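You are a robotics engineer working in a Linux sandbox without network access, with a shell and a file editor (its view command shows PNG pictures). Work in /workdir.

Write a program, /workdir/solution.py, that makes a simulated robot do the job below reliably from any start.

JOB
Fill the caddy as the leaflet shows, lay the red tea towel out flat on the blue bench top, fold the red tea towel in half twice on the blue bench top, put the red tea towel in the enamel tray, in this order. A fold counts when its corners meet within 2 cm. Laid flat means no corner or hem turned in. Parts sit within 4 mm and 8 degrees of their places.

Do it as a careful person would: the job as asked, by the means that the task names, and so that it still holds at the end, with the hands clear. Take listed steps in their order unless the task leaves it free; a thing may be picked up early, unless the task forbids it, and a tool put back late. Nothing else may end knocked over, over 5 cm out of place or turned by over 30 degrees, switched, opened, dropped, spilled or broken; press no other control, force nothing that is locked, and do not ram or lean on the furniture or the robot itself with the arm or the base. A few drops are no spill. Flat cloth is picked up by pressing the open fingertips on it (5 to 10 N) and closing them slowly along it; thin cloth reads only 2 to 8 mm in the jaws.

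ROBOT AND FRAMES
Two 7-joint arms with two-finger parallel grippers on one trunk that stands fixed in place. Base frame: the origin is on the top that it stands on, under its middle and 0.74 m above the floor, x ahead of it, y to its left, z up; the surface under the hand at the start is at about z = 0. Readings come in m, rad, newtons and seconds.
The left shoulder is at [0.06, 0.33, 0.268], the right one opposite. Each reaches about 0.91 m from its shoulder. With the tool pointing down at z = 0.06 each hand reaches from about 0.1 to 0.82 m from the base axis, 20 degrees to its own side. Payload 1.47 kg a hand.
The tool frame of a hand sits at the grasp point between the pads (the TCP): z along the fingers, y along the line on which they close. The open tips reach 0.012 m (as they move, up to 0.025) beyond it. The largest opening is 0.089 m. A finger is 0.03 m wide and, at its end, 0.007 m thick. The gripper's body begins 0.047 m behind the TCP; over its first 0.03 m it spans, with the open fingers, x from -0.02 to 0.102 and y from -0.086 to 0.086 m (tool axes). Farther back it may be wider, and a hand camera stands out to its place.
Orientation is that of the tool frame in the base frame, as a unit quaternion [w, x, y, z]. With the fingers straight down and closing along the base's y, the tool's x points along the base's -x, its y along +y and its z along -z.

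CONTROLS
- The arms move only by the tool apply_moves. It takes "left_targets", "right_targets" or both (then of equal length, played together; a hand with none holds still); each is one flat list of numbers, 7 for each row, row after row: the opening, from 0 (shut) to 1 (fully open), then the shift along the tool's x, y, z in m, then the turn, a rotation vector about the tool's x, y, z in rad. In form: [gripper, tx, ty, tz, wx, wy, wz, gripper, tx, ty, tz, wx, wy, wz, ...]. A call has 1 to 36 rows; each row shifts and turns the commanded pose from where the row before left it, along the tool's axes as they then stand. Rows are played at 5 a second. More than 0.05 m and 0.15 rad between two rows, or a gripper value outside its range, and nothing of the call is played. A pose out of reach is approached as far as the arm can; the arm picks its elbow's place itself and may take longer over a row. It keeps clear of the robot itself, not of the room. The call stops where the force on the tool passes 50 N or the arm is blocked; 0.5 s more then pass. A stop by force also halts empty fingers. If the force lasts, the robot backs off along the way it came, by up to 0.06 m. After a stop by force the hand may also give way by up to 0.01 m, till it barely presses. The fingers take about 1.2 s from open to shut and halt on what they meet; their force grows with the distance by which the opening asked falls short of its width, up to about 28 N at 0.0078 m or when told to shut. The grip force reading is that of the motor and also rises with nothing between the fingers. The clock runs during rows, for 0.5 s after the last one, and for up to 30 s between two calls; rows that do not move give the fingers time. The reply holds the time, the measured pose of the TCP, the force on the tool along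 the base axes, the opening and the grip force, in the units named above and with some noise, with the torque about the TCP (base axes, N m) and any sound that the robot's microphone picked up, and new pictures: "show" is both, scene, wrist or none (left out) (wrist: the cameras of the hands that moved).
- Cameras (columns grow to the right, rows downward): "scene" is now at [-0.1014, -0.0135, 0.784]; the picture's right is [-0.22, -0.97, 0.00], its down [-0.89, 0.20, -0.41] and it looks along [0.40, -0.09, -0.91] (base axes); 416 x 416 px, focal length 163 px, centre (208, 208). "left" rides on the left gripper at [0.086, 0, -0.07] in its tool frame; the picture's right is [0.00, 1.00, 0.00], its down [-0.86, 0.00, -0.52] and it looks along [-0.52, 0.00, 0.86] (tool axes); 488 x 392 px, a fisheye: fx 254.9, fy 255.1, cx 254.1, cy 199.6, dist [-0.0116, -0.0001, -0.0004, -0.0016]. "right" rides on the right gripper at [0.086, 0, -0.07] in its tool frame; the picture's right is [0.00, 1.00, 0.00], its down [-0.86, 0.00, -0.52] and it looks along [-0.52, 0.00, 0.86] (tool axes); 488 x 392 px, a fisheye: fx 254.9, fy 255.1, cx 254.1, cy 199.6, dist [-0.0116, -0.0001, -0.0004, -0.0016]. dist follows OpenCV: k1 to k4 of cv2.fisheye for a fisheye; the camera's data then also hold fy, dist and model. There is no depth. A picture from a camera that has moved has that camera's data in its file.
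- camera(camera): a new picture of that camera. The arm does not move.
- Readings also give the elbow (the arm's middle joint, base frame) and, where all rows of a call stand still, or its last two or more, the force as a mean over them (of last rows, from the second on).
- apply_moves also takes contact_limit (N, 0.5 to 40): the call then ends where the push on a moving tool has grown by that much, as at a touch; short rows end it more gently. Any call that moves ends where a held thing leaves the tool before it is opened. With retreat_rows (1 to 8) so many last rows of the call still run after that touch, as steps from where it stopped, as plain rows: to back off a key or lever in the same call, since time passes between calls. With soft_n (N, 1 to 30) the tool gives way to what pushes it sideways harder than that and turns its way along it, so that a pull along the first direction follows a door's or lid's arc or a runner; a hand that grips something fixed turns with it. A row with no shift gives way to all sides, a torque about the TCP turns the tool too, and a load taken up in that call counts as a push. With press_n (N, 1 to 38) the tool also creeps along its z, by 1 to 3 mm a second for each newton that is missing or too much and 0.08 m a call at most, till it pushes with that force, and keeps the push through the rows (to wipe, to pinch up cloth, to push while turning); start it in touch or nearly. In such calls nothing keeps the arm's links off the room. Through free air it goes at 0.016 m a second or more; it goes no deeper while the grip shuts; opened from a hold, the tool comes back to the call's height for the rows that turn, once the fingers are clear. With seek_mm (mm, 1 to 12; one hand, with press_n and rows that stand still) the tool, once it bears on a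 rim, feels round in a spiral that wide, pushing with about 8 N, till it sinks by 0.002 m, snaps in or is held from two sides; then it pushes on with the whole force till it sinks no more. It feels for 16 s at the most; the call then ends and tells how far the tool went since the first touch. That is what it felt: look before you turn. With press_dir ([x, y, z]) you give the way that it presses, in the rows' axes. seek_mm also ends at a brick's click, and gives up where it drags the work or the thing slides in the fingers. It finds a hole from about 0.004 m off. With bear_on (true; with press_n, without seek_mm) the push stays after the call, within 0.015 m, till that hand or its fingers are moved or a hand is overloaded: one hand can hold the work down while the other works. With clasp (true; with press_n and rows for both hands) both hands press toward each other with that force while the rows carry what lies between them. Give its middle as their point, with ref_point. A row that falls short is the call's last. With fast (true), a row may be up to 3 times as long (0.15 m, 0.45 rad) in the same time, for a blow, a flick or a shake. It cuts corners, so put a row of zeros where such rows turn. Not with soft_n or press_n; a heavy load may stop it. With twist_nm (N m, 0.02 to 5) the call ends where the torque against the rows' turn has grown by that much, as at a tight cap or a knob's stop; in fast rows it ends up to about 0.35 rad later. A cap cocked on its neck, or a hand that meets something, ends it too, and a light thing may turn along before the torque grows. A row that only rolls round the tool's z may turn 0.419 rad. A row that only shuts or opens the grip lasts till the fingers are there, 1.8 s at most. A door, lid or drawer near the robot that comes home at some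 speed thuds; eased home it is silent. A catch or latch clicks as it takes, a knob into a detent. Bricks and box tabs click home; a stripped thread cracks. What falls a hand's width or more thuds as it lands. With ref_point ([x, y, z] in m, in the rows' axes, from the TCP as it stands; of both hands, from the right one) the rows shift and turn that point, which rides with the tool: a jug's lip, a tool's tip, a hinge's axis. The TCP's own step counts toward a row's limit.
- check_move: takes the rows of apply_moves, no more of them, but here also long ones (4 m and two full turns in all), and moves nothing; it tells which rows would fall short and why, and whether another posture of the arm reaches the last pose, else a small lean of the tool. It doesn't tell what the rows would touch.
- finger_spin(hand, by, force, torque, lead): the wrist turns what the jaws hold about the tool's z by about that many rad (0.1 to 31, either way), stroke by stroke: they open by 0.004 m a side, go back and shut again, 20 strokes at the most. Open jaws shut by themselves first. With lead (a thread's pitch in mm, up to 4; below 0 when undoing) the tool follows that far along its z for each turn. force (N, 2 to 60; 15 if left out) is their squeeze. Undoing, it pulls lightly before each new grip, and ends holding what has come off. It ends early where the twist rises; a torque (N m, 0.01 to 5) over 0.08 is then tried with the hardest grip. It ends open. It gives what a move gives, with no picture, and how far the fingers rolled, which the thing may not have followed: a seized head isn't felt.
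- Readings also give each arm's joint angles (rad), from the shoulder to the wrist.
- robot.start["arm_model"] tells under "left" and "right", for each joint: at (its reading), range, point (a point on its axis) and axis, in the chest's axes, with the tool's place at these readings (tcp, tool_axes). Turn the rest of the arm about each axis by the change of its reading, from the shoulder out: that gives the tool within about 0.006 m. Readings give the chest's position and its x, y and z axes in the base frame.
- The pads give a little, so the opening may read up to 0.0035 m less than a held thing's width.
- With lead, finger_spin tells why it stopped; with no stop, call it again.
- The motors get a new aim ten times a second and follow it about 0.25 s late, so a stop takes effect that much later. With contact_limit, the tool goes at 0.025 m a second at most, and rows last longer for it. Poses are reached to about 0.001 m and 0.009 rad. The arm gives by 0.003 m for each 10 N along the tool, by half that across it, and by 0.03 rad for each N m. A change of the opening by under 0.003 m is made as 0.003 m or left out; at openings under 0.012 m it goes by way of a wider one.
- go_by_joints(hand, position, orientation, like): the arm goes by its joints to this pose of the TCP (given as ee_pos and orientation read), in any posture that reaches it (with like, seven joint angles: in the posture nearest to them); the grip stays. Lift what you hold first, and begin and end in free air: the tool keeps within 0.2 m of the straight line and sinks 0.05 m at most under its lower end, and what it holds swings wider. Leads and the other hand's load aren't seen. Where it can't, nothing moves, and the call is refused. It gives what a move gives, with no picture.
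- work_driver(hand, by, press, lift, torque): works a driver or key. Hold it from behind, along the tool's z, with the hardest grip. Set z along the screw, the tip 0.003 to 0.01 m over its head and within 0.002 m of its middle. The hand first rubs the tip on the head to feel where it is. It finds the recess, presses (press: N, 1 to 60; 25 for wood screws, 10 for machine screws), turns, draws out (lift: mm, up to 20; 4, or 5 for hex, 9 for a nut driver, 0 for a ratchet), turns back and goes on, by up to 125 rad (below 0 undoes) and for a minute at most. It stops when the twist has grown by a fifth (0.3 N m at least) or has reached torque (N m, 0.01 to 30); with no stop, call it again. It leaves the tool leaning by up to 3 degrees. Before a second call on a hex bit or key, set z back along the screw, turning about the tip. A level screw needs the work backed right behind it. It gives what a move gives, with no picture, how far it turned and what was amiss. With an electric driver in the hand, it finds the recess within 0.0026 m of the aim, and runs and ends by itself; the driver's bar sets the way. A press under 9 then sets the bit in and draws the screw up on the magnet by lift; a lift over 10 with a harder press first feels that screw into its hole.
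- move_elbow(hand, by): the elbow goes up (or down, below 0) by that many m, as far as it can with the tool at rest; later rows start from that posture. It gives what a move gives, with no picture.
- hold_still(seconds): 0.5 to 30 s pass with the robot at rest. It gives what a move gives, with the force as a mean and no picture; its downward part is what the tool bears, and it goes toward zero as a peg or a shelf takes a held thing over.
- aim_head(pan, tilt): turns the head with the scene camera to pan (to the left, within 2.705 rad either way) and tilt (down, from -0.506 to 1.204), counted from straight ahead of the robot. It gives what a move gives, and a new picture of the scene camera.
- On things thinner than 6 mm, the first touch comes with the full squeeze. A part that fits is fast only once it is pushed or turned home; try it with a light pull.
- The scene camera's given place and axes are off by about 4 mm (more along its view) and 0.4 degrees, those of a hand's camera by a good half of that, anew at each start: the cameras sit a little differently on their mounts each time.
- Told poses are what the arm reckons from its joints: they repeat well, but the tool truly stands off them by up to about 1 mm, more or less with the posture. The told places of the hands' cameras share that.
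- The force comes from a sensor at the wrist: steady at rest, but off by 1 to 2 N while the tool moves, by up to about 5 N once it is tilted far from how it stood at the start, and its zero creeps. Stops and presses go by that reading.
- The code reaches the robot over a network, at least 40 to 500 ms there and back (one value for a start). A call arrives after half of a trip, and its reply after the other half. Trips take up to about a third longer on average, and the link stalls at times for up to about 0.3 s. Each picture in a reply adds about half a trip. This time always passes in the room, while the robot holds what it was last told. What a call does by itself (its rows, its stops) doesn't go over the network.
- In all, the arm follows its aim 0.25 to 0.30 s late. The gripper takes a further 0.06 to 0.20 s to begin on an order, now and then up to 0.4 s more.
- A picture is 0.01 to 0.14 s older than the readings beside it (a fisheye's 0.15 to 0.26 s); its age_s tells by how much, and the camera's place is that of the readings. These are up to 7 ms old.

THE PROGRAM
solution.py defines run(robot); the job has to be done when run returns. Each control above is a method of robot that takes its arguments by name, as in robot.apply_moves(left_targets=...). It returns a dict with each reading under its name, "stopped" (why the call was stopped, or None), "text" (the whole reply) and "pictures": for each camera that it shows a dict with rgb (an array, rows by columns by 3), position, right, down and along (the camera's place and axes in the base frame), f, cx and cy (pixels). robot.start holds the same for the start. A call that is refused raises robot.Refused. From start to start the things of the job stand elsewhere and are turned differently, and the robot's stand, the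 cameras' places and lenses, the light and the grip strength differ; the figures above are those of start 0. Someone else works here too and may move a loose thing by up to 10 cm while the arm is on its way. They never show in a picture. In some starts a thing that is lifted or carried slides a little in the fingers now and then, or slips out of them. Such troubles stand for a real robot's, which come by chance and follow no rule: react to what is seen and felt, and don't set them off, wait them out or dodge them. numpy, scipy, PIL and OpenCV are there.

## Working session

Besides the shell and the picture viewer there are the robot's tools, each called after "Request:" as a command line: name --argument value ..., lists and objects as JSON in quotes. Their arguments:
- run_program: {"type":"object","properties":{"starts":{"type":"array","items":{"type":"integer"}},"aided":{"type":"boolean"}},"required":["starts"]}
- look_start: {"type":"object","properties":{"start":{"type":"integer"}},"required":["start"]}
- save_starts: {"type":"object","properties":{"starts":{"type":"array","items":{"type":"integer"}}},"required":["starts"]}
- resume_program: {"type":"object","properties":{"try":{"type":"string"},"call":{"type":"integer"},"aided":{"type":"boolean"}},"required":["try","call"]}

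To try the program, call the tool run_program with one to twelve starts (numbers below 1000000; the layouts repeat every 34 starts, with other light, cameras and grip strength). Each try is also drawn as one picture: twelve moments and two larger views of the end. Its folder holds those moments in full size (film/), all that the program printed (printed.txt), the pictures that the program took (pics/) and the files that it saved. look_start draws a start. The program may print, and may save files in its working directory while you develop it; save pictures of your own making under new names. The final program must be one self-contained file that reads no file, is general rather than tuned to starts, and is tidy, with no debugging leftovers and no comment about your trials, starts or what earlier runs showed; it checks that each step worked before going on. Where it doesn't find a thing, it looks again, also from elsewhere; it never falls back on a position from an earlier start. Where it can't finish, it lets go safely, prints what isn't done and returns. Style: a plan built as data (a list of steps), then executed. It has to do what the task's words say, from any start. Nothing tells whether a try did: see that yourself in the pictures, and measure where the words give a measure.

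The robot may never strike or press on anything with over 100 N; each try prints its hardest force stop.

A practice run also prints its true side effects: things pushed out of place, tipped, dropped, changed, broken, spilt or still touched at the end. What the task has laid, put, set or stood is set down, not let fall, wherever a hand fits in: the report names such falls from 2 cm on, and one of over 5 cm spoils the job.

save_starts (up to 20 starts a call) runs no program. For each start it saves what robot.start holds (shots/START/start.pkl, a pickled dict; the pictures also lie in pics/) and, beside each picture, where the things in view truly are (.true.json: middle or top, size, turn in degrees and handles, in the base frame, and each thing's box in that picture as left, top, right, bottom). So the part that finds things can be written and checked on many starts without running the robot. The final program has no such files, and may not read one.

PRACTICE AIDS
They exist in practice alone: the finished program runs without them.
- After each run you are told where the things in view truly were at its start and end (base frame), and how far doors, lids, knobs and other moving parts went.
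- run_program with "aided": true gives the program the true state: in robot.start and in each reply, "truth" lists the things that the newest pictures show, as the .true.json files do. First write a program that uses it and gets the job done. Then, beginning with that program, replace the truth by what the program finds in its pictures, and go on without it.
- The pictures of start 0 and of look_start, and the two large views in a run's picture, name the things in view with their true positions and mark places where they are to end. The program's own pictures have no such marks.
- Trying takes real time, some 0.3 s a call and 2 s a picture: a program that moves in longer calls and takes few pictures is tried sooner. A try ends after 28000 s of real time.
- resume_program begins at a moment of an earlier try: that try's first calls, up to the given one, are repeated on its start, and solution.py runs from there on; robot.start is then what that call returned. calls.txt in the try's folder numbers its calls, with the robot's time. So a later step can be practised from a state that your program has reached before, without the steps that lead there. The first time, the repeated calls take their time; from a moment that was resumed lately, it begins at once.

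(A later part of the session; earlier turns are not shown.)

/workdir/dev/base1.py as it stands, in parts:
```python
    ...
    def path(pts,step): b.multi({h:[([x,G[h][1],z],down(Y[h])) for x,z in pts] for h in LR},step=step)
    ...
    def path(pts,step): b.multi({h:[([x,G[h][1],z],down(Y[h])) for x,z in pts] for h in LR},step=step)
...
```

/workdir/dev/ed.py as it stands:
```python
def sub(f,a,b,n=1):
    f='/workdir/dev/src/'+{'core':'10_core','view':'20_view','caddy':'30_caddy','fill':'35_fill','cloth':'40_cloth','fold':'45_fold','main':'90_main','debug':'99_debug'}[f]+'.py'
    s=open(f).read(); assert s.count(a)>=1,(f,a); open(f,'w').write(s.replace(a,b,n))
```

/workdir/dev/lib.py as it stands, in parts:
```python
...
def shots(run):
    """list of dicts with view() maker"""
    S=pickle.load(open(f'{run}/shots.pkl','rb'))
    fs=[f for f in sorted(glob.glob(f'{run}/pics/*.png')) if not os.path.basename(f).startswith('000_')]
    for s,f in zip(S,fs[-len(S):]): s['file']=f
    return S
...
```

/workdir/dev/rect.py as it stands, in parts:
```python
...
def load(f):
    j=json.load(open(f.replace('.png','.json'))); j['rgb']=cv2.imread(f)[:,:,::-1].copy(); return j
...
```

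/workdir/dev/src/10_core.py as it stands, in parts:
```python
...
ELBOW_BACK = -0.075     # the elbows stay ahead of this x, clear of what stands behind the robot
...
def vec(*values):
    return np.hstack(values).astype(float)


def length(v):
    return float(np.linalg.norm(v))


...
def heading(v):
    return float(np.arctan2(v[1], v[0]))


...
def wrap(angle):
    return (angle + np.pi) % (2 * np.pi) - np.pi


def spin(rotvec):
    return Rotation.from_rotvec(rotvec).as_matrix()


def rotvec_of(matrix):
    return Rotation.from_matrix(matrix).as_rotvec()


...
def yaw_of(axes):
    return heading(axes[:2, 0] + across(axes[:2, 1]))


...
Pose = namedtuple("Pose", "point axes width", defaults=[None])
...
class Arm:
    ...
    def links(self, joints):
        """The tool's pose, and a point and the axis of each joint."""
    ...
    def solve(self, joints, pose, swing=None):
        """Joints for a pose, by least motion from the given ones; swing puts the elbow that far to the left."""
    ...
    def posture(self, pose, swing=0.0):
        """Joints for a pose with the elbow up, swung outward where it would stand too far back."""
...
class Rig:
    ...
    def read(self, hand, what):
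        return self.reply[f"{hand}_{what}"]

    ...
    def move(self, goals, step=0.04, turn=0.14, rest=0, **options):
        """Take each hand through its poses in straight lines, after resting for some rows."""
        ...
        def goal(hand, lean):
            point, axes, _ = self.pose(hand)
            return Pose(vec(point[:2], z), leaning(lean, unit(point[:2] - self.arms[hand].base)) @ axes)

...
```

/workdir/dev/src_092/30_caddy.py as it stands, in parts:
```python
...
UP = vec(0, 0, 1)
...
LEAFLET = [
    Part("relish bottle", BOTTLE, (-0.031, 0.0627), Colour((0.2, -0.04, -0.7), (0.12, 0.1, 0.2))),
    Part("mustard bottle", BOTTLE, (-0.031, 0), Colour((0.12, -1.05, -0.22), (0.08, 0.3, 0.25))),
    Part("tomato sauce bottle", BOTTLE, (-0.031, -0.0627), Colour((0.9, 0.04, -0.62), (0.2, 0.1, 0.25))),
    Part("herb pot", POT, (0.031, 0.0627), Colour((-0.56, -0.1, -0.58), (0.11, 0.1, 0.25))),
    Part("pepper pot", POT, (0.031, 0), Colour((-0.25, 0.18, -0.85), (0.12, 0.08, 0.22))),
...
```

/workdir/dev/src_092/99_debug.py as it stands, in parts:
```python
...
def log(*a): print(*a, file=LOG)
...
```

```bash
cd /workdir; cat dev/mockfill.py; grep -E "STEP|FOUND|TROUBLE|OVER|DEPTH|SEATED|STILL|pose|>>" runs/104_start310/log.txt | cut -c1-170 | sed -n 28,110p
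```

```text
# offline: the filling's moves on true places, with parts moved at random
src=open('/workdir/dev/mock.py').read(); exec(src[:src.index('def fake(')])
from multiprocessing import Pool
Rig.look=lambda s,h:None
def one(arg):
    l,seed=arg; rng=np.random.default_rng(seed*100+l); t=TR[l]; m=Mock(l); rig=Rig(m); f=Filling(rig); k=t['sauce caddy']; lf=t['leaflet']
    caddy=vec(k['centre'][:2],rad(k['yaw']-90)); a=rad(lf['yaw']-90); sheet=vec(lf['centre'][:2]+0.0965*ray(a),a)
    at={p:np.array(t[p.name]['centre'][:2]) for p in LEAFLET}; f.caddy,f.sheet=caddy,sheet; lying={}
    edge=t['blue bench top']['top'][0]+0.358
    def known(): return {p:(Found(vec(at[p],0),UP,1) if p not in lying else Found(vec(at[p]-lying[p]*p.kind.height/2,p.kind.radius),vec(lying[p],0),1)) for p in f.empty()}
    for p in ([LEAFLET[i] for i in rng.choice(6,2,replace=False)] if seed else []):
        lie=seed>=100 and not lying
        for _ in range(200):
            f.loose=known(); q=at[p]+rng.uniform(0.03,0.1)*ray(rng.uniform(0,7)); b=f.obstacles(but=p); b=b[b[:,2]<0.1]; r=p.kind.height/2 if lie else p.kind.radius
            if (np.linalg.norm(b[:,:2]-q,axis=1)-b[:,3]).min()>r+0.015 and 0.125<length(q-(0.06,-0.33))<0.68 and q[0]<edge-0.03 and -0.92<q[1]<-0.38 and turned(q-sheet[:2],-a)[0]>0.04:
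                at[p]=q
                if lie: lying[p]=ray(rng.uniform(0,7))
                break
    notes=[]
    def survey(): f.look_round(LOOKOUTS[0]); f.loose=known()
    f.survey=survey; f.look_closer=lambda p:np.zeros(3); f.stands_in_hole=lambda p:True
    class P:
        def __init__(s,v,layer,area,z,step): s.places=grid(np.arange(*area[0],step),np.arange(*area[1],step)); s.value=np.float32((s.places[...,0]<edge)&(s.places[...,1]<-0.46))
    globals().update(fit_caddy=lambda v,e,c:c,Plan=P,log=lambda *a:notes.append(str(a[1])[:46]) if a[0]=='TROUBLE' else None)
    take=f.take; st={}
    def take2(p,g): m.held=2*p.kind.radius-0.001; take(p,g); st['g']=g; st['foot']=f.loose[p].foot
    f.take=take2; sd=f.set_down
    def sd2(p,pose): sd(p,pose); at[p]=(pose.point+pose.axes@st['g'].axes.T@(st['foot']-st['g'].point))[:2]; lying.pop(p,None); notes.append('moved '+p.name[:4])
    f.set_down=sd2
    am=m.apply_moves
    def am2(**kw):
        r=am(**kw)
        if r['right_gripper_width']<0.003: r['right_gripper_width']=m.st['right_gripper_width']=getattr(m,'held',0.002)
        return r
    m.apply_moves=am2
    try:
        rig.travel(LEFT,PARKED)
        for p in LEAFLET: f.put(p)
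        res='ok'
    except Failed as e: res='FAIL %s %s %s %s'%(e,p.name,at[p].round(3),'lying' if p in lying else '')
    return l,seed,res,notes[:4],m.margin
seeds=list(map(int,sys.argv[1:]))
with Pool(8) as pool:
    R=pool.map(one,[(l,s) for s in seeds for l in range(34)])
for r in R:
    if r[2]!='ok' or r[4] or any(not n.startswith('moved') for n in r[3]): print(*r)
print(len(R),'runs; failed',sum(r[2]!='ok' for r in R),'; with moves',sum(bool(r[3]) for r in R))
STILL 0.71 0.78 err [-2.1  0.4  0. ] tilt 0
OVER [-0.4 -0.3]
  >> stopped in row 6 (right hand): the force on the tool changed by as much as was asked; the commanded pose now lies on the row's line, as far along as the tool got
DEPTH 0.0077 4
SEATED 0.87 err [0.9 0.3 0. ] tilt 0
STEP put the tomato sauce bottle in the caddy call 58
pose [ 0.265  -0.4725  0.087 ] yaw -90 lean -0 room 0.055
STILL 0.51 0.69 err [-2.  -1.5  0. ] tilt 0
  >> stopped in row 6 (right hand): the held thing left the tool; the commanded pose is now the measured one
TROUBLE stopped in row 6 (right hand): the held thing left the tool; the commanded pose is now the measured one
FOUND tomato sauce bottle [ 0.2597 -0.4724  0.    ] [0. 0. 1.] 0.85 err [-2.3 -1.4  0. ] tilt 0
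FOUND herb pot [ 0.3136 -0.8212  0.    ] [0. 0. 1.] 0.82 err [-1.4  0.8  0. ] tilt 0
FOUND pepper pot [ 0.3624 -0.5265  0.    ] [0. 0. 1.] 0.76 err [-2.6  0.5  0. ] tilt 0
FOUND salt pot [ 0.2613 -0.6335  0.    ] [0. 0. 1.] 0.87 err [-0.7  0.5  0. ] tilt 0
pose [ 0.2597 -0.4724  0.087 ] yaw -90 lean -0 room 0.059
STILL 0.54 0.69 err [-2.3 -1.4  0. ] tilt 0
OVER [ 0.7 -0.7]
  >> stopped in row 6 (right hand): the force on the tool changed by as much as was asked; the commanded pose now lies on the row's line, as far along as the tool got
DEPTH 0.0085 4
SEATED 0.94 err [-0.6 -1.1  0. ] tilt 0
STEP put the herb pot in the caddy call 87
pose [ 0.3136 -0.8212  0.06  ] yaw 0 lean -0 room 0.049
STILL 0.70 0.70 err [-1.4  0.8  0. ] tilt 0
  >> stopped in row 6 (right hand): the held thing left the tool; the commanded pose is now the measured one
TROUBLE stopped in row 6 (right hand): the held thing left the tool; the commanded pose is now the measured one
FOUND herb pot [ 0.3127 -0.8097  0.016 ] [ 0.0391 -0.9992  0.    ] 0.50 err [0.1 2.3 0. ] tilt 90
FOUND pepper pot [ 0.3625 -0.5268  0.    ] [0. 0. 1.] 0.78 err [-2.5  0.2  0. ] tilt 0
FOUND salt pot [ 0.2609 -0.6336  0.    ] [0. 0. 1.] 0.89 err [-1.1  0.4  0. ] tilt 0
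FOUND herb pot [ 0.3127 -0.8102  0.016 ] [ 0.0438 -0.999   0.    ] 0.49 err [0.3 1.8 0. ] tilt 90
FOUND pepper pot [ 0.3621 -0.5264  0.    ] [0. 0. 1.] 0.78 err [-2.9  0.6  0. ] tilt 0
FOUND salt pot [ 0.2609 -0.6338  0.    ] [0. 0. 1.] 0.91 err [-1.1  0.2  0. ] tilt 0
pose [ 0.3152 -0.8674  0.0312] yaw -87 lean 25 room 0.109
pose [ 0.3226 -0.465   0.0572] yaw -100 lean -65 room 0.015
TROUBLE a pose is out of the right arm's reach
FOUND herb pot [ 0.3131 -0.8096  0.016 ] [ 0.0403 -0.9992  0.    ] 0.51 err [0.5 2.4 0. ] tilt 90
FOUND pepper pot [ 0.3626 -0.5264  0.    ] [0. 0. 1.] 0.76 err [-2.4  0.6  0. ] tilt 0
FOUND salt pot [ 0.2614 -0.6339  0.    ] [0. 0. 1.] 0.89 err [-0.6  0.1  0. ] tilt 0
FOUND herb pot [ 0.3129 -0.8101  0.016 ] [ 0.0447 -0.999   0.    ] 0.50 err [0.5 1.9 0. ] tilt 90
FOUND pepper pot [ 0.3624 -0.5263  0.    ] [0. 0. 1.] 0.75 err [-2.6  0.7  0. ] tilt 0
FOUND salt pot [ 0.2612 -0.6339  0.    ] [0. 0. 1.] 0.92 err [-0.8  0.1  0. ] tilt 0
pose [ 0.3155 -0.8673  0.0312] yaw -87 lean 25 room 0.109
pose [ 0.3226 -0.465   0.0572] yaw -100 lean -65 room 0.015
TROUBLE a pose is out of the right arm's reach
FOUND herb pot [ 0.3128 -0.8099  0.016 ] [ 0.0385 -0.9993  0.    ] 0.50 err [0.1 2.1 0. ] tilt 90
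FOUND pepper pot [ 0.3624 -0.5262  0.    ] [0. 0. 1.] 0.77 err [-2.6  0.8  0. ] tilt 0
FOUND salt pot [ 0.2614 -0.6337  0.    ] [0. 0. 1.] 0.88 err [-0.6  0.3  0. ] tilt 0
FOUND herb pot [ 0.3129 -0.8102  0.016 ] [ 0.0408 -0.9992  0.    ] 0.49 err [0.3 1.8 0. ] tilt 90
FOUND pepper pot [ 0.3623 -0.5261  0.    ] [0. 0. 1.] 0.79 err [-2.7  0.9  0. ] tilt 0
FOUND salt pot [ 0.2612 -0.6339  0.    ] [0. 0. 1.] 0.92 err [-0.8  0.1  0. ] tilt 0
pose [ 0.3152 -0.8674  0.0312] yaw -88 lean 25 room 0.109
pose [ 0.3226 -0.465   0.0572] yaw -100 lean -65 room 0.015
TROUBLE a pose is out of the right arm's reach
FOUND herb pot [ 0.3127 -0.8096  0.016 ] [ 0.0499 -0.9988  0.    ] 0.50 err [0.4 2.4 0. ] tilt 90
FOUND pepper pot [ 0.3626 -0.526   0.    ] [0. 0. 1.] 0.77 err [-2.4  1.   0. ] tilt 0
FOUND salt pot [ 0.2615 -0.6334  0.    ] [0. 0. 1.] 0.89 err [-0.5  0.6  0. ] tilt 0
FOUND herb pot [ 0.3127 -0.8102  0.016 ] [ 0.0494 -0.9988  0.    ] 0.49 err [0.5 1.9 0. ] tilt 90
FOUND pepper pot [ 0.3625 -0.526   0.    ] [0. 0. 1.] 0.78 err [-2.5  1.   0. ] tilt 0
FOUND salt pot [ 0.2613 -0.6336  0.    ] [0. 0. 1.] 0.92 err [-0.7  0.4  0. ] tilt 0
pose [ 0.3156 -0.8673  0.0312] yaw -87 lean 25 room 0.109
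pose [ 0.3226 -0.465   0.0572] yaw -100 lean -65 room 0.015
TROUBLE a pose is out of the right arm's reach
FOUND herb pot [ 0.313  -0.8099  0.016 ] [ 0.0373 -0.9993  0.    ] 0.49 err [0.4 2.1 0. ] tilt 90
FOUND pepper pot [ 0.3628 -0.5261  0.    ] [0. 0. 1.] 0.77 err [-2.2  0.9  0. ] tilt 0
FOUND salt pot [ 0.2611 -0.6335  0.    ] [0. 0. 1.] 0.88 err [-0.9  0.5  0. ] tilt 0
FOUND herb pot [ 0.3128 -0.8101  0.016 ] [ 0.0451 -0.999   0.    ] 0.50 err [0.3 2.  0. ] tilt 90
FOUND pepper pot [ 0.3627 -0.5261  0.    ] [0. 0. 1.] 0.78 err [-2.3  0.9  0. ] tilt 0
FOUND salt pot [ 0.2611 -0.6337  0.    ] [0. 0. 1.] 0.92 err [-0.9  0.3  0. ] tilt 0
pose [ 0.3153 -0.8672  0.0312] yaw -87 lean 25 room 0.109
pose [ 0.3226 -0.465   0.0572] yaw -100 lean -65 room 0.015
TROUBLE a pose is out of the right arm's reach
FOUND herb pot [ 0.3128 -0.8101  0.016 ] [ 0.0458 -0.999   0.    ] 0.50 err [0.4 1.9 0. ] tilt 90
FOUND pepper pot [ 0.3625 -0.5266  0.    ] [0. 0. 1.] 0.76 err [-2.5  0.4  0. ] tilt 0
FOUND salt pot [ 0.2614 -0.6336  0.    ] [0. 0. 1.] 0.89 err [-0.6  0.4  0. ] tilt 0
FOUND herb pot [ 0.3125 -0.8103  0.016 ] [ 0.0489 -0.9988  0.    ] 0.51 err [0.2 1.8 0. ] tilt 90
FOUND pepper pot [ 0.3624 -0.5261  0.    ] [0. 0. 1.] 0.78 err [-2.6  0.9  0. ] tilt 0
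FOUND salt pot [ 0.2611 -0.6337  0.    ] [0. 0. 1.] 0.93 err [-0.9  0.3  0. ] tilt 0
pose [ 0.3153 -0.8675  0.0312] yaw -87 lean 25 room 0.109
pose [ 0.3226 -0.465   0.0572] yaw -100 lean -65 room 0.015
TROUBLE a pose is out of the right arm's reach
FOUND herb pot [ 0.3126 -0.8099  0.016 ] [ 0.0418 -0.9991  0.    ] 0.53 err [0.  2.2 0. ] tilt 90
FOUND pepper pot [ 0.3626 -0.5263  0.    ] [0. 0. 1.] 0.77 err [-2.4  0.7  0. ] tilt 0
FOUND salt pot [ 0.2609 -0.6335  0.    ] [0. 0. 1.] 0.88 err [-1.1  0.5  0. ] tilt 0
FOUND herb pot [ 0.3123 -0.8103  0.016 ] [ 0.0498 -0.9988  0.    ] 0.53 err [0.1 1.8 0. ] tilt 90
```

```bash
cd /workdir; python3 - <<'E'
exec(open('/workdir/dev/lib.py').read())
S=shots('/workdir/runs/104_start333')
for i in (16,19,20):
    s=S[i]; print(i,s['state']['right_ee_pos'],s['seen'])
    for n in ('salt pot','pepper pot','sauce caddy'): print('   ',n,{k:v for k,v in s['truth'][n].items() if k in('centre','tilt','yaw','top_z')})
# slides over all aided runs: part's centre relative to the TCP in the picture over the hole
import collections
R=[]
for d in sorted(glob.glob('/workdir/runs/*_start*')):
    if int(os.path.basename(d)[:3])<60 or not os.path.exists(d+'/shots.pkl'): continue
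    try: S=pickle.load(open(d+'/shots.pkl','rb'))
    except Exception: continue
    for s in S:
        st=s['state']
        if s['cam']!='right' or st.get('right_finger_force',0)<10 or st['right_gripper_width']<0.025: continue
        for p in LEAFLET:
            t=s['truth'].get(p.name)
            if t and p.name in s['seen'] and length(vec(t['centre'])-st['right_ee_pos'])<0.07 :
                off=vec(t['centre'])-st['right_ee_pos']+(0,0,p.kind.grip_z-p.kind.height/2)
                R.append((off*1000,t.get('tilt'),os.path.basename(d),p.name))
print(len(R))
z=np.array([r[0][2] for r in R]); print(np.percentile(z,[0,1,5,25,50,75,95,100]))
for r in R:
    if r[0][2]<-5 or (r[1] or 0)>4 or length(r[0][:2])>4: print(r[0].round(1),*r[1:])
E
```

```text
16 [0.5325, -0.6378, 0.2081] ['sauce caddy', 'tomato sauce bottle', 'mustard bottle', 'relish bottle', 'pepper pot', 'herb pot', 'red tea towel', 'blue bench top', 'towel tray']
    salt pot {'centre': [0.392, -0.683, 0.035], 'yaw': -166.0, 'tilt': 0}
    pepper pot {'centre': [0.532, -0.638, 0.183], 'yaw': -36.0, 'tilt': 0}
    sauce caddy {'centre': [0.499, -0.637, 0.017], 'yaw': 89.0, 'tilt': 0}
19 [0.5315, -0.7005, 0.2091] ['sauce caddy', 'mustard bottle', 'relish bottle', 'salt pot', 'pepper pot', 'herb pot', 'red tea towel', 'blue bench top', 'towel tray']
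    salt pot {'centre': [0.531, -0.701, 0.165], 'yaw': -15.0, 'tilt': 4}
    pepper pot {'centre': [0.532, -0.637, 0.043], 'yaw': -36.0, 'tilt': 0}
    sauce caddy {'centre': [0.499, -0.637, 0.017], 'yaw': 89.0, 'tilt': 0}
20 [0.3296, -0.7201, 0.3303] ['sauce caddy', 'tomato sauce bottle', 'mustard bottle', 'relish bottle', 'salt pot', 'pepper pot', 'herb pot', 'red tea towel', 'blue bench top', 'towel tray', 'leaflet']
    salt pot {'centre': [0.427, -0.723, 0.05], 'yaw': 149.0, 'tilt': 90}
    pepper pot {'centre': [0.476, -0.662, 0.043], 'yaw': -73.0, 'tilt': 0}
    sauce caddy {'centre': [0.449, -0.647, 0.017], 'yaw': 63.0, 'tilt': 0}
872
[-19.1  -4.7  -1.9  -0.6  -0.1   0.4   1.    2.4]
[ 5.  -0.1 -0.8] 0 064_start29 herb pot
[4.7 0.  0.1] 0 064_start6 salt pot
[4.9 0.  0.6] 0 065_start6 salt pot
[-0.4 -0.3  0.2] 179 074_start6 salt pot
[ 4.1 -1.2 -0.2] 0 078_start42 pepper pot
[-0.9 -4.2  0. ] 0 079_start51 relish bottle
[-0.7  0.3 -5.1] 0 088_start41 tomato sauce bottle
[-0.7 -0.1 -7.8] 0 089_start207 relish bottle
[5.2 0.5 0.2] 0 090_start324 pepper pot
[-0.4  0.  -5.3] 0 092_start310 relish bottle
[4.6 1.2 1.2] 0 092_start324 pepper pot
[-0.1  0.7 -5.1] 0 094_start1026 tomato sauce bottle
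[-0.7 -0.5 -6.7] 0 104_start1026 tomato sauce bottle
[0.  0.7 0.7] 180 104_start314 salt pot
[ -0.5  -0.5 -19.1] 4 104_start333 salt pot
```

```bash
cd /workdir; python3 - <<'E'
import glob,re,os
n=0;tot=0
for f in sorted(glob.glob('runs/*/log.txt')):
    if int(f.split('/')[1][:3])<70: continue
    L=open(f).read().split('\n'); part=''
    if not any('STEP put the relish' in l for l in L): continue
    tot+=1
    for i,l in enumerate(L):
        if l.startswith('STEP put the'): part=l[13:].split(' in the')[0]
        if l.startswith('TROUBLE') and 'left the tool' in l:
            prev=[x for x in L[:i] if x.startswith('  #') and 'apply' in x][-1]; pose=[x for x in L[:i] if x.startswith('pose')][-1]
            nxt=[x for x in L[i:] if x.startswith('FOUND '+part)]
            p=re.findall(r'\[([^\]]*)\]',prev)[0]; g=re.findall(r'\[([^\]]*)\]',pose)[0]
            print(f.split('/')[1].replace('_start',':'),part[:6],'grasp',[round(float(v),2) for v in g.split()[:2]],'at',[round(float(v),2) for v in p.split(',')],'->',re.sub(r'\s+',' ',nxt[0][6+len(part):])[:90] if nxt else None); n+=1
print(n,tot)
E
sed -n 1,200p dev/mock.py | head -70
```

```text
070:4 mustar grasp [0.29, -0.55] at [0.29, -0.55, 0.18] ->  [ 0.2844 -0.5524 0. ] [0. 0. 1.] 0.82 err [-2.6 -0.4 0. ] tilt 0
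071:6 pepper grasp [0.35, -0.72] at [0.35, -0.72, 0.19] ->  [ 0.1563 -0.3829 0.016 ] [-0.2199 -0.9755 0. ] 0.45 err [-199.4 253.9 0. ] tilt 90
074:16 relish grasp [0.24, -0.71] at [0.24, -0.71, 0.2] ->  [ 0.3366 -0.7941 0.021 ] [-0.7616 0.6481 0. ] 0.82 err [-12.9 13. 0. ] tilt 90
074:26 mustar grasp [0.28, -0.61] at [0.28, -0.61, 0.2] ->  [ 0.4081 -0.6918 0. ] [0. 0. 1.] 0.72 err [ 0.1 -0.8 0. ] tilt 0
074:6 salt p grasp [0.27, -0.71] at [0.27, -0.71, 0.17] ->  [ 0.2649 -0.7008 0.016 ] [-0.0554 0.9985 0. ] 0.88 err [-1.1 -0.8 0. ] tilt 90
074:7 herb p grasp [0.28, -0.79] at [0.28, -0.79, 0.21] ->  [ 0.2818 -0.7779 0. ] [0. 0. 1.] 0.80 err [-2.2 3.1 0. ] tilt 0
078:43 pepper grasp [0.27, -0.55] at [0.27, -0.55, 0.18] ->  [ 0.2717 -0.5481 0.016 ] [ 0.1425 -0.9898 0. ] 0.61 err [ 0.6 -2.7 0. ] tilt 90
079:34 relish grasp [0.4, -0.83] at [0.4, -0.83, 0.22] ->  [ 0.3968 -0.8319 0. ] [0. 0. 1.] 0.73 err [-0.2 -0.9 0. ] tilt 0
088:41 tomato grasp [0.12, -0.47] at [0.12, -0.47, 0.19] ->  [ 0.1184 -0.4727 0. ] [0. 0. 1.] 0.87 err [ 1.4 -0.7 0. ] tilt 0
088:41 tomato grasp [0.12, -0.47] at [0.13, -0.48, 0.2] ->  [ 0.1156 -0.4749 0. ] [0. 0. 1.] 0.90 err [ 0.6 -0.9 0. ] tilt 0
088:41 tomato grasp [0.12, -0.47] at [0.31, -0.62, 0.24] ->  [ 0.2779 -0.5669 0.021 ] [0.671 0.7415 0. ] 0.84 err [ 2.5 -0.7 0. ] tilt 90
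088:64 mustar grasp [0.25, -0.61] at [0.25, -0.61, 0.2] ->  [ 0.2539 -0.6092 0. ] [0. 0. 1.] 0.87 err [0.9 2.8 0. ] tilt 0
089:206 mustar grasp [0.32, -0.84] at [0.32, -0.84, 0.19] ->  [ 0.3181 -0.8399 0. ] [0. 0. 1.] 0.89 err [ 0.1 -2.9 0. ] tilt 0
089:212 tomato grasp [0.31, -0.52] at [0.31, -0.52, 0.19] ->  [ 0.3182 -0.5256 0. ] [0. 0. 1.] 0.80 err [0.2 1.4 0. ] tilt 0
089:221 herb p grasp [0.31, -0.69] at [0.31, -0.69, 0.16] ->  [ 0.3068 -0.6813 0.016 ] [-0.3609 0.9326 0. ] 0.43 err [ 0.2 -0.6 0. ] tilt 90
089:221 salt p grasp [0.28, -0.85] at [0.29, -0.84, 0.16] ->  [ 0.2793 -0.8465 0. ] [0. 0. 1.] 0.92 err [-6.7 -4.5 0. ] tilt 0
089:57 mustar grasp [0.16, -0.73] at [0.16, -0.73, 0.24] ->  [ 0.2712 -0.7652 0.021 ] [-0.2444 -0.9697 0. ] 0.87 err [-1.7 2.7 0. ] tilt 90
089:57 salt p grasp [0.17, -0.48] at [0.17, -0.48, 0.2] ->  [ 0.1773 -0.4689 0. ] [0. 0. 1.] 0.76 err [0.3 1.1 0. ] tilt 0
089:64 mustar grasp [0.25, -0.61] at [0.25, -0.61, 0.2] ->  [ 0.2443 -0.6139 0. ] [0. 0. 1.] 0.86 err [ 0.3 -0.9 0. ] tilt 0
090:310 mustar grasp [0.29, -0.55] at [0.29, -0.55, 0.2] ->  [ 0.2865 -0.5508 0. ] [0. 0. 1.] 0.88 err [-2.5 0.2 0. ] tilt 0
090:310 pepper grasp [0.36, -0.53] at [0.36, -0.53, 0.19] ->  [ 0.3627 -0.5362 0. ] [0. 0. 1.] 0.75 err [-2.3 0.8 0. ] tilt 0
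090:322 salt p grasp [0.29, -0.39] at [0.29, -0.39, 0.21] ->  [ 0.3291 -0.3699 0.016 ] [0.7281 0.6855 0. ] 0.84 err [-1.4 -1.9 -1. ] tilt 89
090:324 mustar grasp [0.31, -0.6] at [0.31, -0.6, 0.19] ->  [ 0.3075 -0.5954 0. ] [0. 0. 1.] 0.82 err [-1.5 -0.4 0. ] tilt 0
094:1026 pepper grasp [0.35, -0.72] at [0.35, -0.72, 0.21] ->  [ 0.3553 -0.7216 0.016 ] [-0.0418 -0.9991 0. ] 0.60 err [ 0.9 -0.6 0. ] tilt 90
104:1041 tomato grasp [0.51, -0.6] at [0.51, -0.59, 0.2] ->  [ 0.4967 -0.5932 0. ] [0. 0. 1.] 0.65 err [-0.3 -2.2 0. ] tilt 0
104:310 relish grasp [0.27, -0.71] at [0.27, -0.71, 0.2] ->  [ 0.2696 -0.7127 0. ] [0. 0. 1.] 0.77 err [-1.4 0.3 0. ] tilt 0
104:310 tomato grasp [0.27, -0.47] at [0.27, -0.47, 0.23] ->  [ 0.2597 -0.4724 0. ] [0. 0. 1.] 0.85 err [-2.3 -1.4 0. ] tilt 0
104:310 herb p grasp [0.31, -0.82] at [0.31, -0.82, 0.2] ->  [ 0.3127 -0.8097 0.016 ] [ 0.0391 -0.9992 0. ] 0.50 err [0.1 2.3 0. ] tilt 90
104:314 salt p grasp [0.33, -0.45] at [0.33, -0.45, 0.18] ->  [ 0.3273 -0.453 0. ] [0. 0. 1.] 0.91 err [ 1.3 -1. 0. ] tilt 0
104:314 salt p grasp [0.33, -0.45] at [0.33, -0.45, 0.21] ->  [ 0.325 -0.3757 0.016 ] [ 0.0331 -0.9995 0. ] 0.88 err [ 2.1 -4.6 0. ] tilt 90
30 118
exec(open('/workdir/dev/lib.py').read())
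import sys,traceback
class Refused(Exception): pass
class Mock:
    Refused=Refused
    def __init__(s,l):
        s.start=start_of(l); s.st=dict(s.start); s.arms={h:Arm(s.start,h) for h in HANDS}; s.low={}; s.balls=None; s.tag=''; s.margin={}; s.far={}
        for h in HANDS: s.set(h,np.array(s.st[h+'_joint angles']))
    def set(s,h,j):
        t,p,_=s.arms[h].links(j); x,y,z,w=Rotation.from_matrix(t.axes).as_quat()
        s.st.update({h+'_joint angles':j,h+'_ee_pos':t.point,h+'_orientation':[w,x,y,z]})
        k=(s.tag,h[0]); s.far[k]=max(s.far.get(k,0),float(length(p[5]-p[1])))
        lim=s.arms[h].limits; m=np.minimum(j-lim[:,0],lim[:,1]-j)
        if m.min()<0.0: s.margin[s.tag]=(h,int(m.argmin()),float(round(m.min(),2)))
        if s.balls is not None:
            c=clearance(t._replace(width=s.st[h+'_gripper_width']),s.balls)
            if c<s.low.get(s.tag,(1,))[0]: s.low[s.tag]=(float(round(c,3)),h[0],t.point.round(2).tolist())
    def apply_moves(s,**kw):
        for h in HANDS:
            if h+'_targets' not in kw: continue
            rows=np.reshape(kw[h+'_targets'],(-1,7)); j=s.st[h+'_joint angles']; t=s.arms[h].links(j)[0]; p,R=t.point,t.axes
            assert np.linalg.norm(rows[:,1:4],axis=1).max()<=0.05 and np.linalg.norm(rows[:,4:],axis=1).max()<=0.15,rows
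            for r in rows:
                p=p+R@r[1:4]; R=R@spin(r[4:]); j=s.arms[h].solve(j,Pose(p,R)); s.st[h+'_gripper_width']=max(r[0]*OPEN,0.002); s.st[h+'_finger_force']=20; s.set(h,j)
        return dict(s.st,stopped=None,text='')
    def move_elbow(s,hand,by): raise Failed('elbow')
    def go_by_joints(s,hand,position,orientation,like):
        s.set(hand,np.array(like)); return dict(s.st,stopped=None,text='')
def fake(box,cut=()):
    c=Cloth.__new__(Cloth); c.box=box; c.corners=box.corners(); c.whole=True; o=box.sides(100).reshape(-1,2)
    for k,n,d in cut:
        n=turned(n,box.angle); e=d-(box.corners()[k]-o)@n; o=o-np.maximum(e,0)[:,None]*n
    c.outline=c.raised_outline=o; return c
Rig.look=lambda s,h:None
def peek(tag,d=None): return d
def error_tray(b): pass
for l in map(int,sys.argv[1:]) if sys.argv[1:] else range(34):
    t=TR[l]; m=Mock(l); rig=Rig(m); f=Filling(rig); k=t['sauce caddy']; lf=t['leaflet']
    f.caddy=vec(k['centre'][:2],rad(k['yaw']%180-90)); f.placed=list(LEAFLET); a=rad(lf['yaw']-90); f.sheet=vec(lf['centre'][:2]+0.0965*ray(a),a)
    tray=Box(vec(t['enamel tray']['centre'][:2]),0.,TRAY_SIZE); m.balls=np.vstack([f.obstacles(),at_height(at_height(tray.sides(),0.028),0.002).reshape(-1,4)])
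    find_tray=lambda v:tray; find_bench_edge=lambda v,y:t['blue bench top']['top'][0]+0.358
    w=Folding(rig,f); c=np.array(t['red tea towel']['own_corners'])[:,:2]; b0=Box((c[1]+c[3])/2,heading(c[1]-c[3])-np.arctan2(.31,.45)-rad(90),TOWEL_SIZE)
    A=(0,vec(.363,.932),.112);B=(2,vec(-.58,-.815),.131); seq=[]
    def see(centre,height=0.38,yaw=0.):
        w.look(centre,height,yaw); n=len(seq); seq.append(0); g=Box(centre,0.,TOWEL_SIZE); m.tag='%s%d'%(step[:6],n)
        if step=='lay_flat': w.cloth=[lambda:fake(b0,[A,B]),lambda:fake(g,[A,B]),lambda:fake(g._replace(angle=.05)),lambda:fake(g._replace(centre=centre+(.009,.009))),lambda:fake(g._replace(angle=-.05)),lambda:fake(g)][n]()
        elif step=='fold_lengthwise' and n==6: w.cloth=fake(g._replace(centre=centre+(.003,0)))
        elif step=='fold_lengthwise': w.cloth=fake(Box(centre-(.048,0),0.,STRIP_SIZE))
        elif step=='turn_strip': w.cloth=fake(Box(centre,0.,STRIP_SIZE[::-1]))
        else: w.cloth=fake(Box(centre,0.,vec(.235,.165)))
        if n==1: w.goal=centre
        return w.cloth
    w.see=see; globals().update(corner_below=lambda v,e,o:e, overlap=lambda *a:0.02, log=lambda *a: print("   ",*a) if str(a[0]).startswith("ASIDE") and "-v" in os.environ.get("V","") else None)
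    try:
        for step in ('lay_flat','fold_lengthwise','turn_strip','fold_across','turn_stack','put_in_tray'): getattr(w,step)()
        res='ok'
    except Failed as e: res='FAIL %s at %s %s'%(e,m.tag,'>'.join([x.name for x in traceback.extract_tb(e.__traceback__)][1:-1]))
    far={k:round(v,3) for k,v in m.far.items() if v>0.636}
    if far: print(l,'stretch',far)
    if res!='ok' or m.margin or any(v[0]<-0.002 for v in m.low.values()): print(l,res,getattr(w,'goal',''),{k:v for k,v in m.low.items() if v[0]<-0.002},m.margin)
```

```bash
cd /workdir; cp -r dev/src dev/src_104; cd dev; cat ed.py; python3 - <<'E'
from ed import sub
sub('core','''Pose = namedtuple("Pose", "point axes width", defaults=[None])
''','''Pose = namedtuple("Pose", "point axes width", defaults=[None])


def raised(pose, by):
    return pose._replace(point=pose.point + (0, 0, by))


def at_level(pose, z):
    return raised(pose, z - pose.point[2])


def steps_needed(a, b, step, turn):
    return int(np.ceil(max(length(b.point - a.point) / step, length(rotvec_of(b.axes @ a.axes.T)) / turn, 1)))


def between(a, b, count):
    """Poses at even steps in a straight line, from after one pose up to another."""
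    turn, width = rotvec_of(b.axes @ a.axes.T), a.width if b.width is None else b.width
    return [Pose(a.point + (b.point - a.point) * t, spin(turn * t) @ a.axes, width)
            for t in np.arange(1, count + 1) / count]
''')
sub('fill','''def raised(pose, by):
    return pose._replace(point=pose.point + by * UP)


''','')
sub('core','''            if joints is None or (np.abs(joints - self.limits.mean(1)) > np.ptp(self.limits, axis=1) / 2 - 0.05).any():
                return None
            if self.links(joints)[1][3, 0] > ELBOW_BACK + 0.02:
                return joints
        return None

    def best_swing(self, path):
        """The elbow's swing at a path's start that keeps it from going too far back on the way."""
        def least_x(swing):
            joints, least = self.posture(path[0], swing), ELBOW_BACK + 0.03
            for pose in path[1:]:
                joints = None if joints is None else self.solve(joints, pose)
                least = -1 if joints is None else min(least, self.links(joints)[1][3, 0])
            return least
        return max((0.0, 0.04, -0.04, 0.08, -0.08), key=least_x)
''','''            if not self.allows(joints, 0.05):
                return None
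            if self.elbow_room(joints) > 0.02:
                return joints
        return None

    def allows(self, joints, margin):
        return joints is not None and (np.abs(joints[:, None] - self.limits).sum(1) < np.ptp(self.limits, axis=1) + 1e-9).all() \\
            and np.abs(joints[:, None] - self.limits).min() > margin

    def elbow_room(self, joints):
        return self.links(joints)[1][3, 0] - ELBOW_BACK

    def room_along(self, poses, swing=0.0):
        """The elbow's least room on a way through poses, from the posture at the first; -1 if the arm cannot go it."""
        joints, least = self.posture(poses[0], swing), 0.03
        for a, b in zip(poses, poses[1:]):
            for pose in between(a, b, steps_needed(a, b, 0.08, 0.4)):
                joints = None if joints is None else self.solve(joints, pose)
                if not self.allows(joints, 0):
                    return -1
                least = min(least, self.elbow_room(joints))
        return least

    def best_swing(self, poses):
        """The elbow's swing at a way's start that leaves it the most room on that way."""
        return max((0.0, 0.04, -0.04, 0.08, -0.08), key=partial(self.room_along, poses))

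    def way_round(self, start, goal):
        """The poses by which to go straight to a goal, with the hand turning the way round that its wrist allows."""
        bearings = [heading(pose.point[:2] - self.base) for pose in (start, goal)]
        yaws = [yaw_of(pose.axes) for pose in (start, goal)]
        turn = wrap(yaws[1] - bearings[1]) - wrap(yaws[0] - bearings[0]) + wrap(bearings[1] - bearings[0])
        half = Pose((start.point + goal.point) / 2, spin([0, 0, turn / 2]) @ start.axes, goal.width)
        return [half, goal] if abs(turn) > 2 else [goal]
''')
sub('core','''        return joints is not None and (np.abs(joints[:, None] - self.limits).sum(1) < np.ptp(self.limits, axis=1) + 1e-9).all() \\
            and np.abs(joints[:, None] - self.limits).min() > margin
''','''        return joints is not None and min(*(joints - self.limits[:, 0]), *(self.limits[:, 1] - joints)) > margin
''')
sub('core','''                          *(self.arms[hand].links(joints[hand])[1][3, 0] - ELBOW_BACK for hand in paths)])''','''                          *(self.arms[hand].elbow_room(joints[hand]) for hand in paths)])''')
sub('core','''            legs = [(paths[hand], paths[hand][-1], pose, rotvec_of(pose.axes @ paths[hand][-1].axes.T))
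                    for hand, pose in zip(goals, poses)]
            count = max(1, *(int(np.ceil(max(length(b.point - a.point) / step, length(w) / turn)))
                             for _, a, b, w in legs))
            for path, a, b, w in legs:
                width = a.width if b.width is None else b.width
                path += [Pose(a.point + (b.point - a.point) * t, spin(w * t) @ a.axes, width)
                         for t in np.arange(1, count + 1) / count]
''','''            count = max(steps_needed(path[-1], pose, step, turn) for path, pose in zip(paths.values(), poses))
            for path, pose in zip(paths.values(), poses):
                path += between(path[-1], pose, count)
''')
sub('core','''        """Go straight to a pose, turning the hand the way round that its wrist allows."""
        start, base = self.pose(hand), self.arms[hand].base
        bearings = [heading(p.point[:2] - base) for p in (start, goal)]
        yaws = [yaw_of(p.axes) for p in (start, goal)]
        turn = wrap(yaws[1] - bearings[1]) - wrap(yaws[0] - bearings[0]) + wrap(bearings[1] - bearings[0])
        half = Pose((start.point + goal.point) / 2, spin([0, 0, turn / 2]) @ start.axes, goal.width)
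        return self.move({hand: [half, goal] if abs(turn) > 2 else [goal]}, **options)
''','''        return self.move({hand: self.arms[hand].way_round(self.pose(hand), goal)}, **options)
''')
E
cd ..; OMP_NUM_THREADS=1 python3 dev/mockfill.py 100 101 102
```

```text
def sub(f,a,b,n=1):
    f='/workdir/dev/src/'+{'core':'10_core','view':'20_view','caddy':'30_caddy','fill':'35_fill','cloth':'40_cloth','fold':'45_fold','main':'90_main','debug':'99_debug'}[f]+'.py'
    s=open(f).read(); assert s.count(a)>=1,(f,a); open(f,'w').write(s.replace(a,b,n))
1 100 FAIL there is no room for the hand at the pepper pot pepper pot [ 0.27  -0.447] lying ['there is no room for the hand at the pepper po', 'there is no room for the hand at the pepper po', 'there is no room for the hand at the pepper po', 'there is no room for the hand at the pepper po'] {}
3 100 FAIL there is no room for the hand at the pepper pot pepper pot [ 0.355 -0.648] lying ['there is no room for the hand at the pepper po', 'there is no room for the hand at the pepper po', 'there is no room for the hand at the pepper po', 'there is no room for the hand at the pepper po'] {}
4 100 ok ['moved salt'] {'': ('right', 3, -0.02)}
5 100 FAIL an elbow has no room for a move salt pot [ 0.348 -0.56 ] lying ['an elbow has no room for a move'] {}
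9 100 FAIL there is no room for the hand at the salt pot salt pot [ 0.397 -0.56 ] lying ['there is no room for the hand at the salt pot', 'there is no room for the hand at the salt pot', 'there is no room for the hand at the salt pot', 'there is no room for the hand at the salt pot'] {}
11 100 ok ['moved herb'] {'': ('right', 6, -0.02)}
18 100 ok ['moved herb'] {'': ('right', 6, -0.08)}
19 100 ok ['moved pepp'] {'': ('right', 6, -0.04)}
31 100 FAIL there is no room for the hand at the salt pot salt pot [ 0.203 -0.683] lying ['there is no room for the hand at the salt pot', 'there is no room for the hand at the salt pot', 'there is no room for the hand at the salt pot', 'there is no room for the hand at the salt pot'] {}
0 101 FAIL there is no room for the hand at the tomato sauce bottle tomato sauce bottle [ 0.283 -0.412] lying ['there is no room for the hand at the tomato sa', 'there is no room for the hand at the tomato sa', 'there is no room for the hand at the tomato sa', 'there is no room for the hand at the tomato sa'] {}
10 101 ok ['moved pepp', 'moved must'] {'': ('right', 6, -0.01)}
13 101 ok ['moved toma'] {'': ('right', 6, -0.06)}
22 101 ok ['moved salt'] {'': ('right', 6, -0.11)}
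29 101 ok ['moved pepp'] {'': ('right', 6, -0.03)}
30 101 ok ['moved pepp'] {'': ('right', 6, -0.06)}
31 101 FAIL an elbow has no room for a move mustard bottle [ 0.35  -0.647] lying ['moved herb', 'an elbow has no room for a move', 'moved herb', 'an elbow has no room for a move'] {}
32 101 FAIL an elbow has no room for a move tomato sauce bottle [ 0.228 -0.575] lying ['an elbow has no room for a move', 'an elbow has no room for a move', 'an elbow has no room for a move', 'an elbow has no room for a move'] {}
0 102 FAIL a pose is out of the right arm's reach herb pot [ 0.238 -0.672] lying ["a pose is out of the right arm's reach", "a pose is out of the right arm's reach", "a pose is out of the right arm's reach", "a pose is out of the right arm's reach"] {}
4 102 FAIL there is no room for the hand at the tomato sauce bottle tomato sauce bottle [ 0.217 -0.422] lying ['there is no room for the hand at the tomato sa', 'there is no room for the hand at the tomato sa', 'there is no room for the hand at the tomato sa', 'there is no room for the hand at the tomato sa'] {}
5 102 FAIL an elbow has no room for a move salt pot [ 0.324 -0.427] lying ['an elbow has no room for a move'] {}
8 102 FAIL there is no room for the hand at the mustard bottle mustard bottle [ 0.496 -0.843] lying ['there is no room for the hand at the mustard b', 'there is no room for the hand at the mustard b', 'there is no room for the hand at the mustard b', 'there is no room for the hand at the mustard b'] {}
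12 102 FAIL a pose is out of the right arm's reach relish bottle [ 0.309 -0.856] lying ["a pose is out of the right arm's reach", "a pose is out of the right arm's reach", "a pose is out of the right arm's reach", "a pose is out of the right arm's reach"] {}
17 102 ok ['moved must'] {'': ('right', 6, -0.06)}
24 102 FAIL there is no room for the hand at the tomato sauce bottle tomato sauce bottle [ 0.258 -0.586] lying ['moved pepp', 'there is no room for the hand at the tomato sa', 'there is no room for the hand at the tomato sa', 'there is no room for the hand at the tomato sa'] {}
25 102 FAIL there is no room for the hand at the herb pot herb pot [ 0.219 -0.533] lying ['there is no room for the hand at the herb pot', 'there is no room for the hand at the herb pot', 'there is no room for the hand at the herb pot', 'there is no room for the hand at the herb pot'] {}
26 102 FAIL an elbow has no room for a move relish bottle [ 0.346 -0.709] lying ['moved must', 'an elbow has no room for a move', 'moved must', 'an elbow has no room for a move'] {}
27 102 ok ['moved herb'] {'': ('right', 6, -0.03)}
32 102 FAIL there is no room for the hand at the pepper pot pepper pot [ 0.27  -0.404] lying ['there is no room for the hand at the pepper po', 'there is no room for the hand at the pepper po', 'there is no room for the hand at the pepper po', 'there is no room for the hand at the pepper po'] {}
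102 runs; failed 17 ; with moves 95
```

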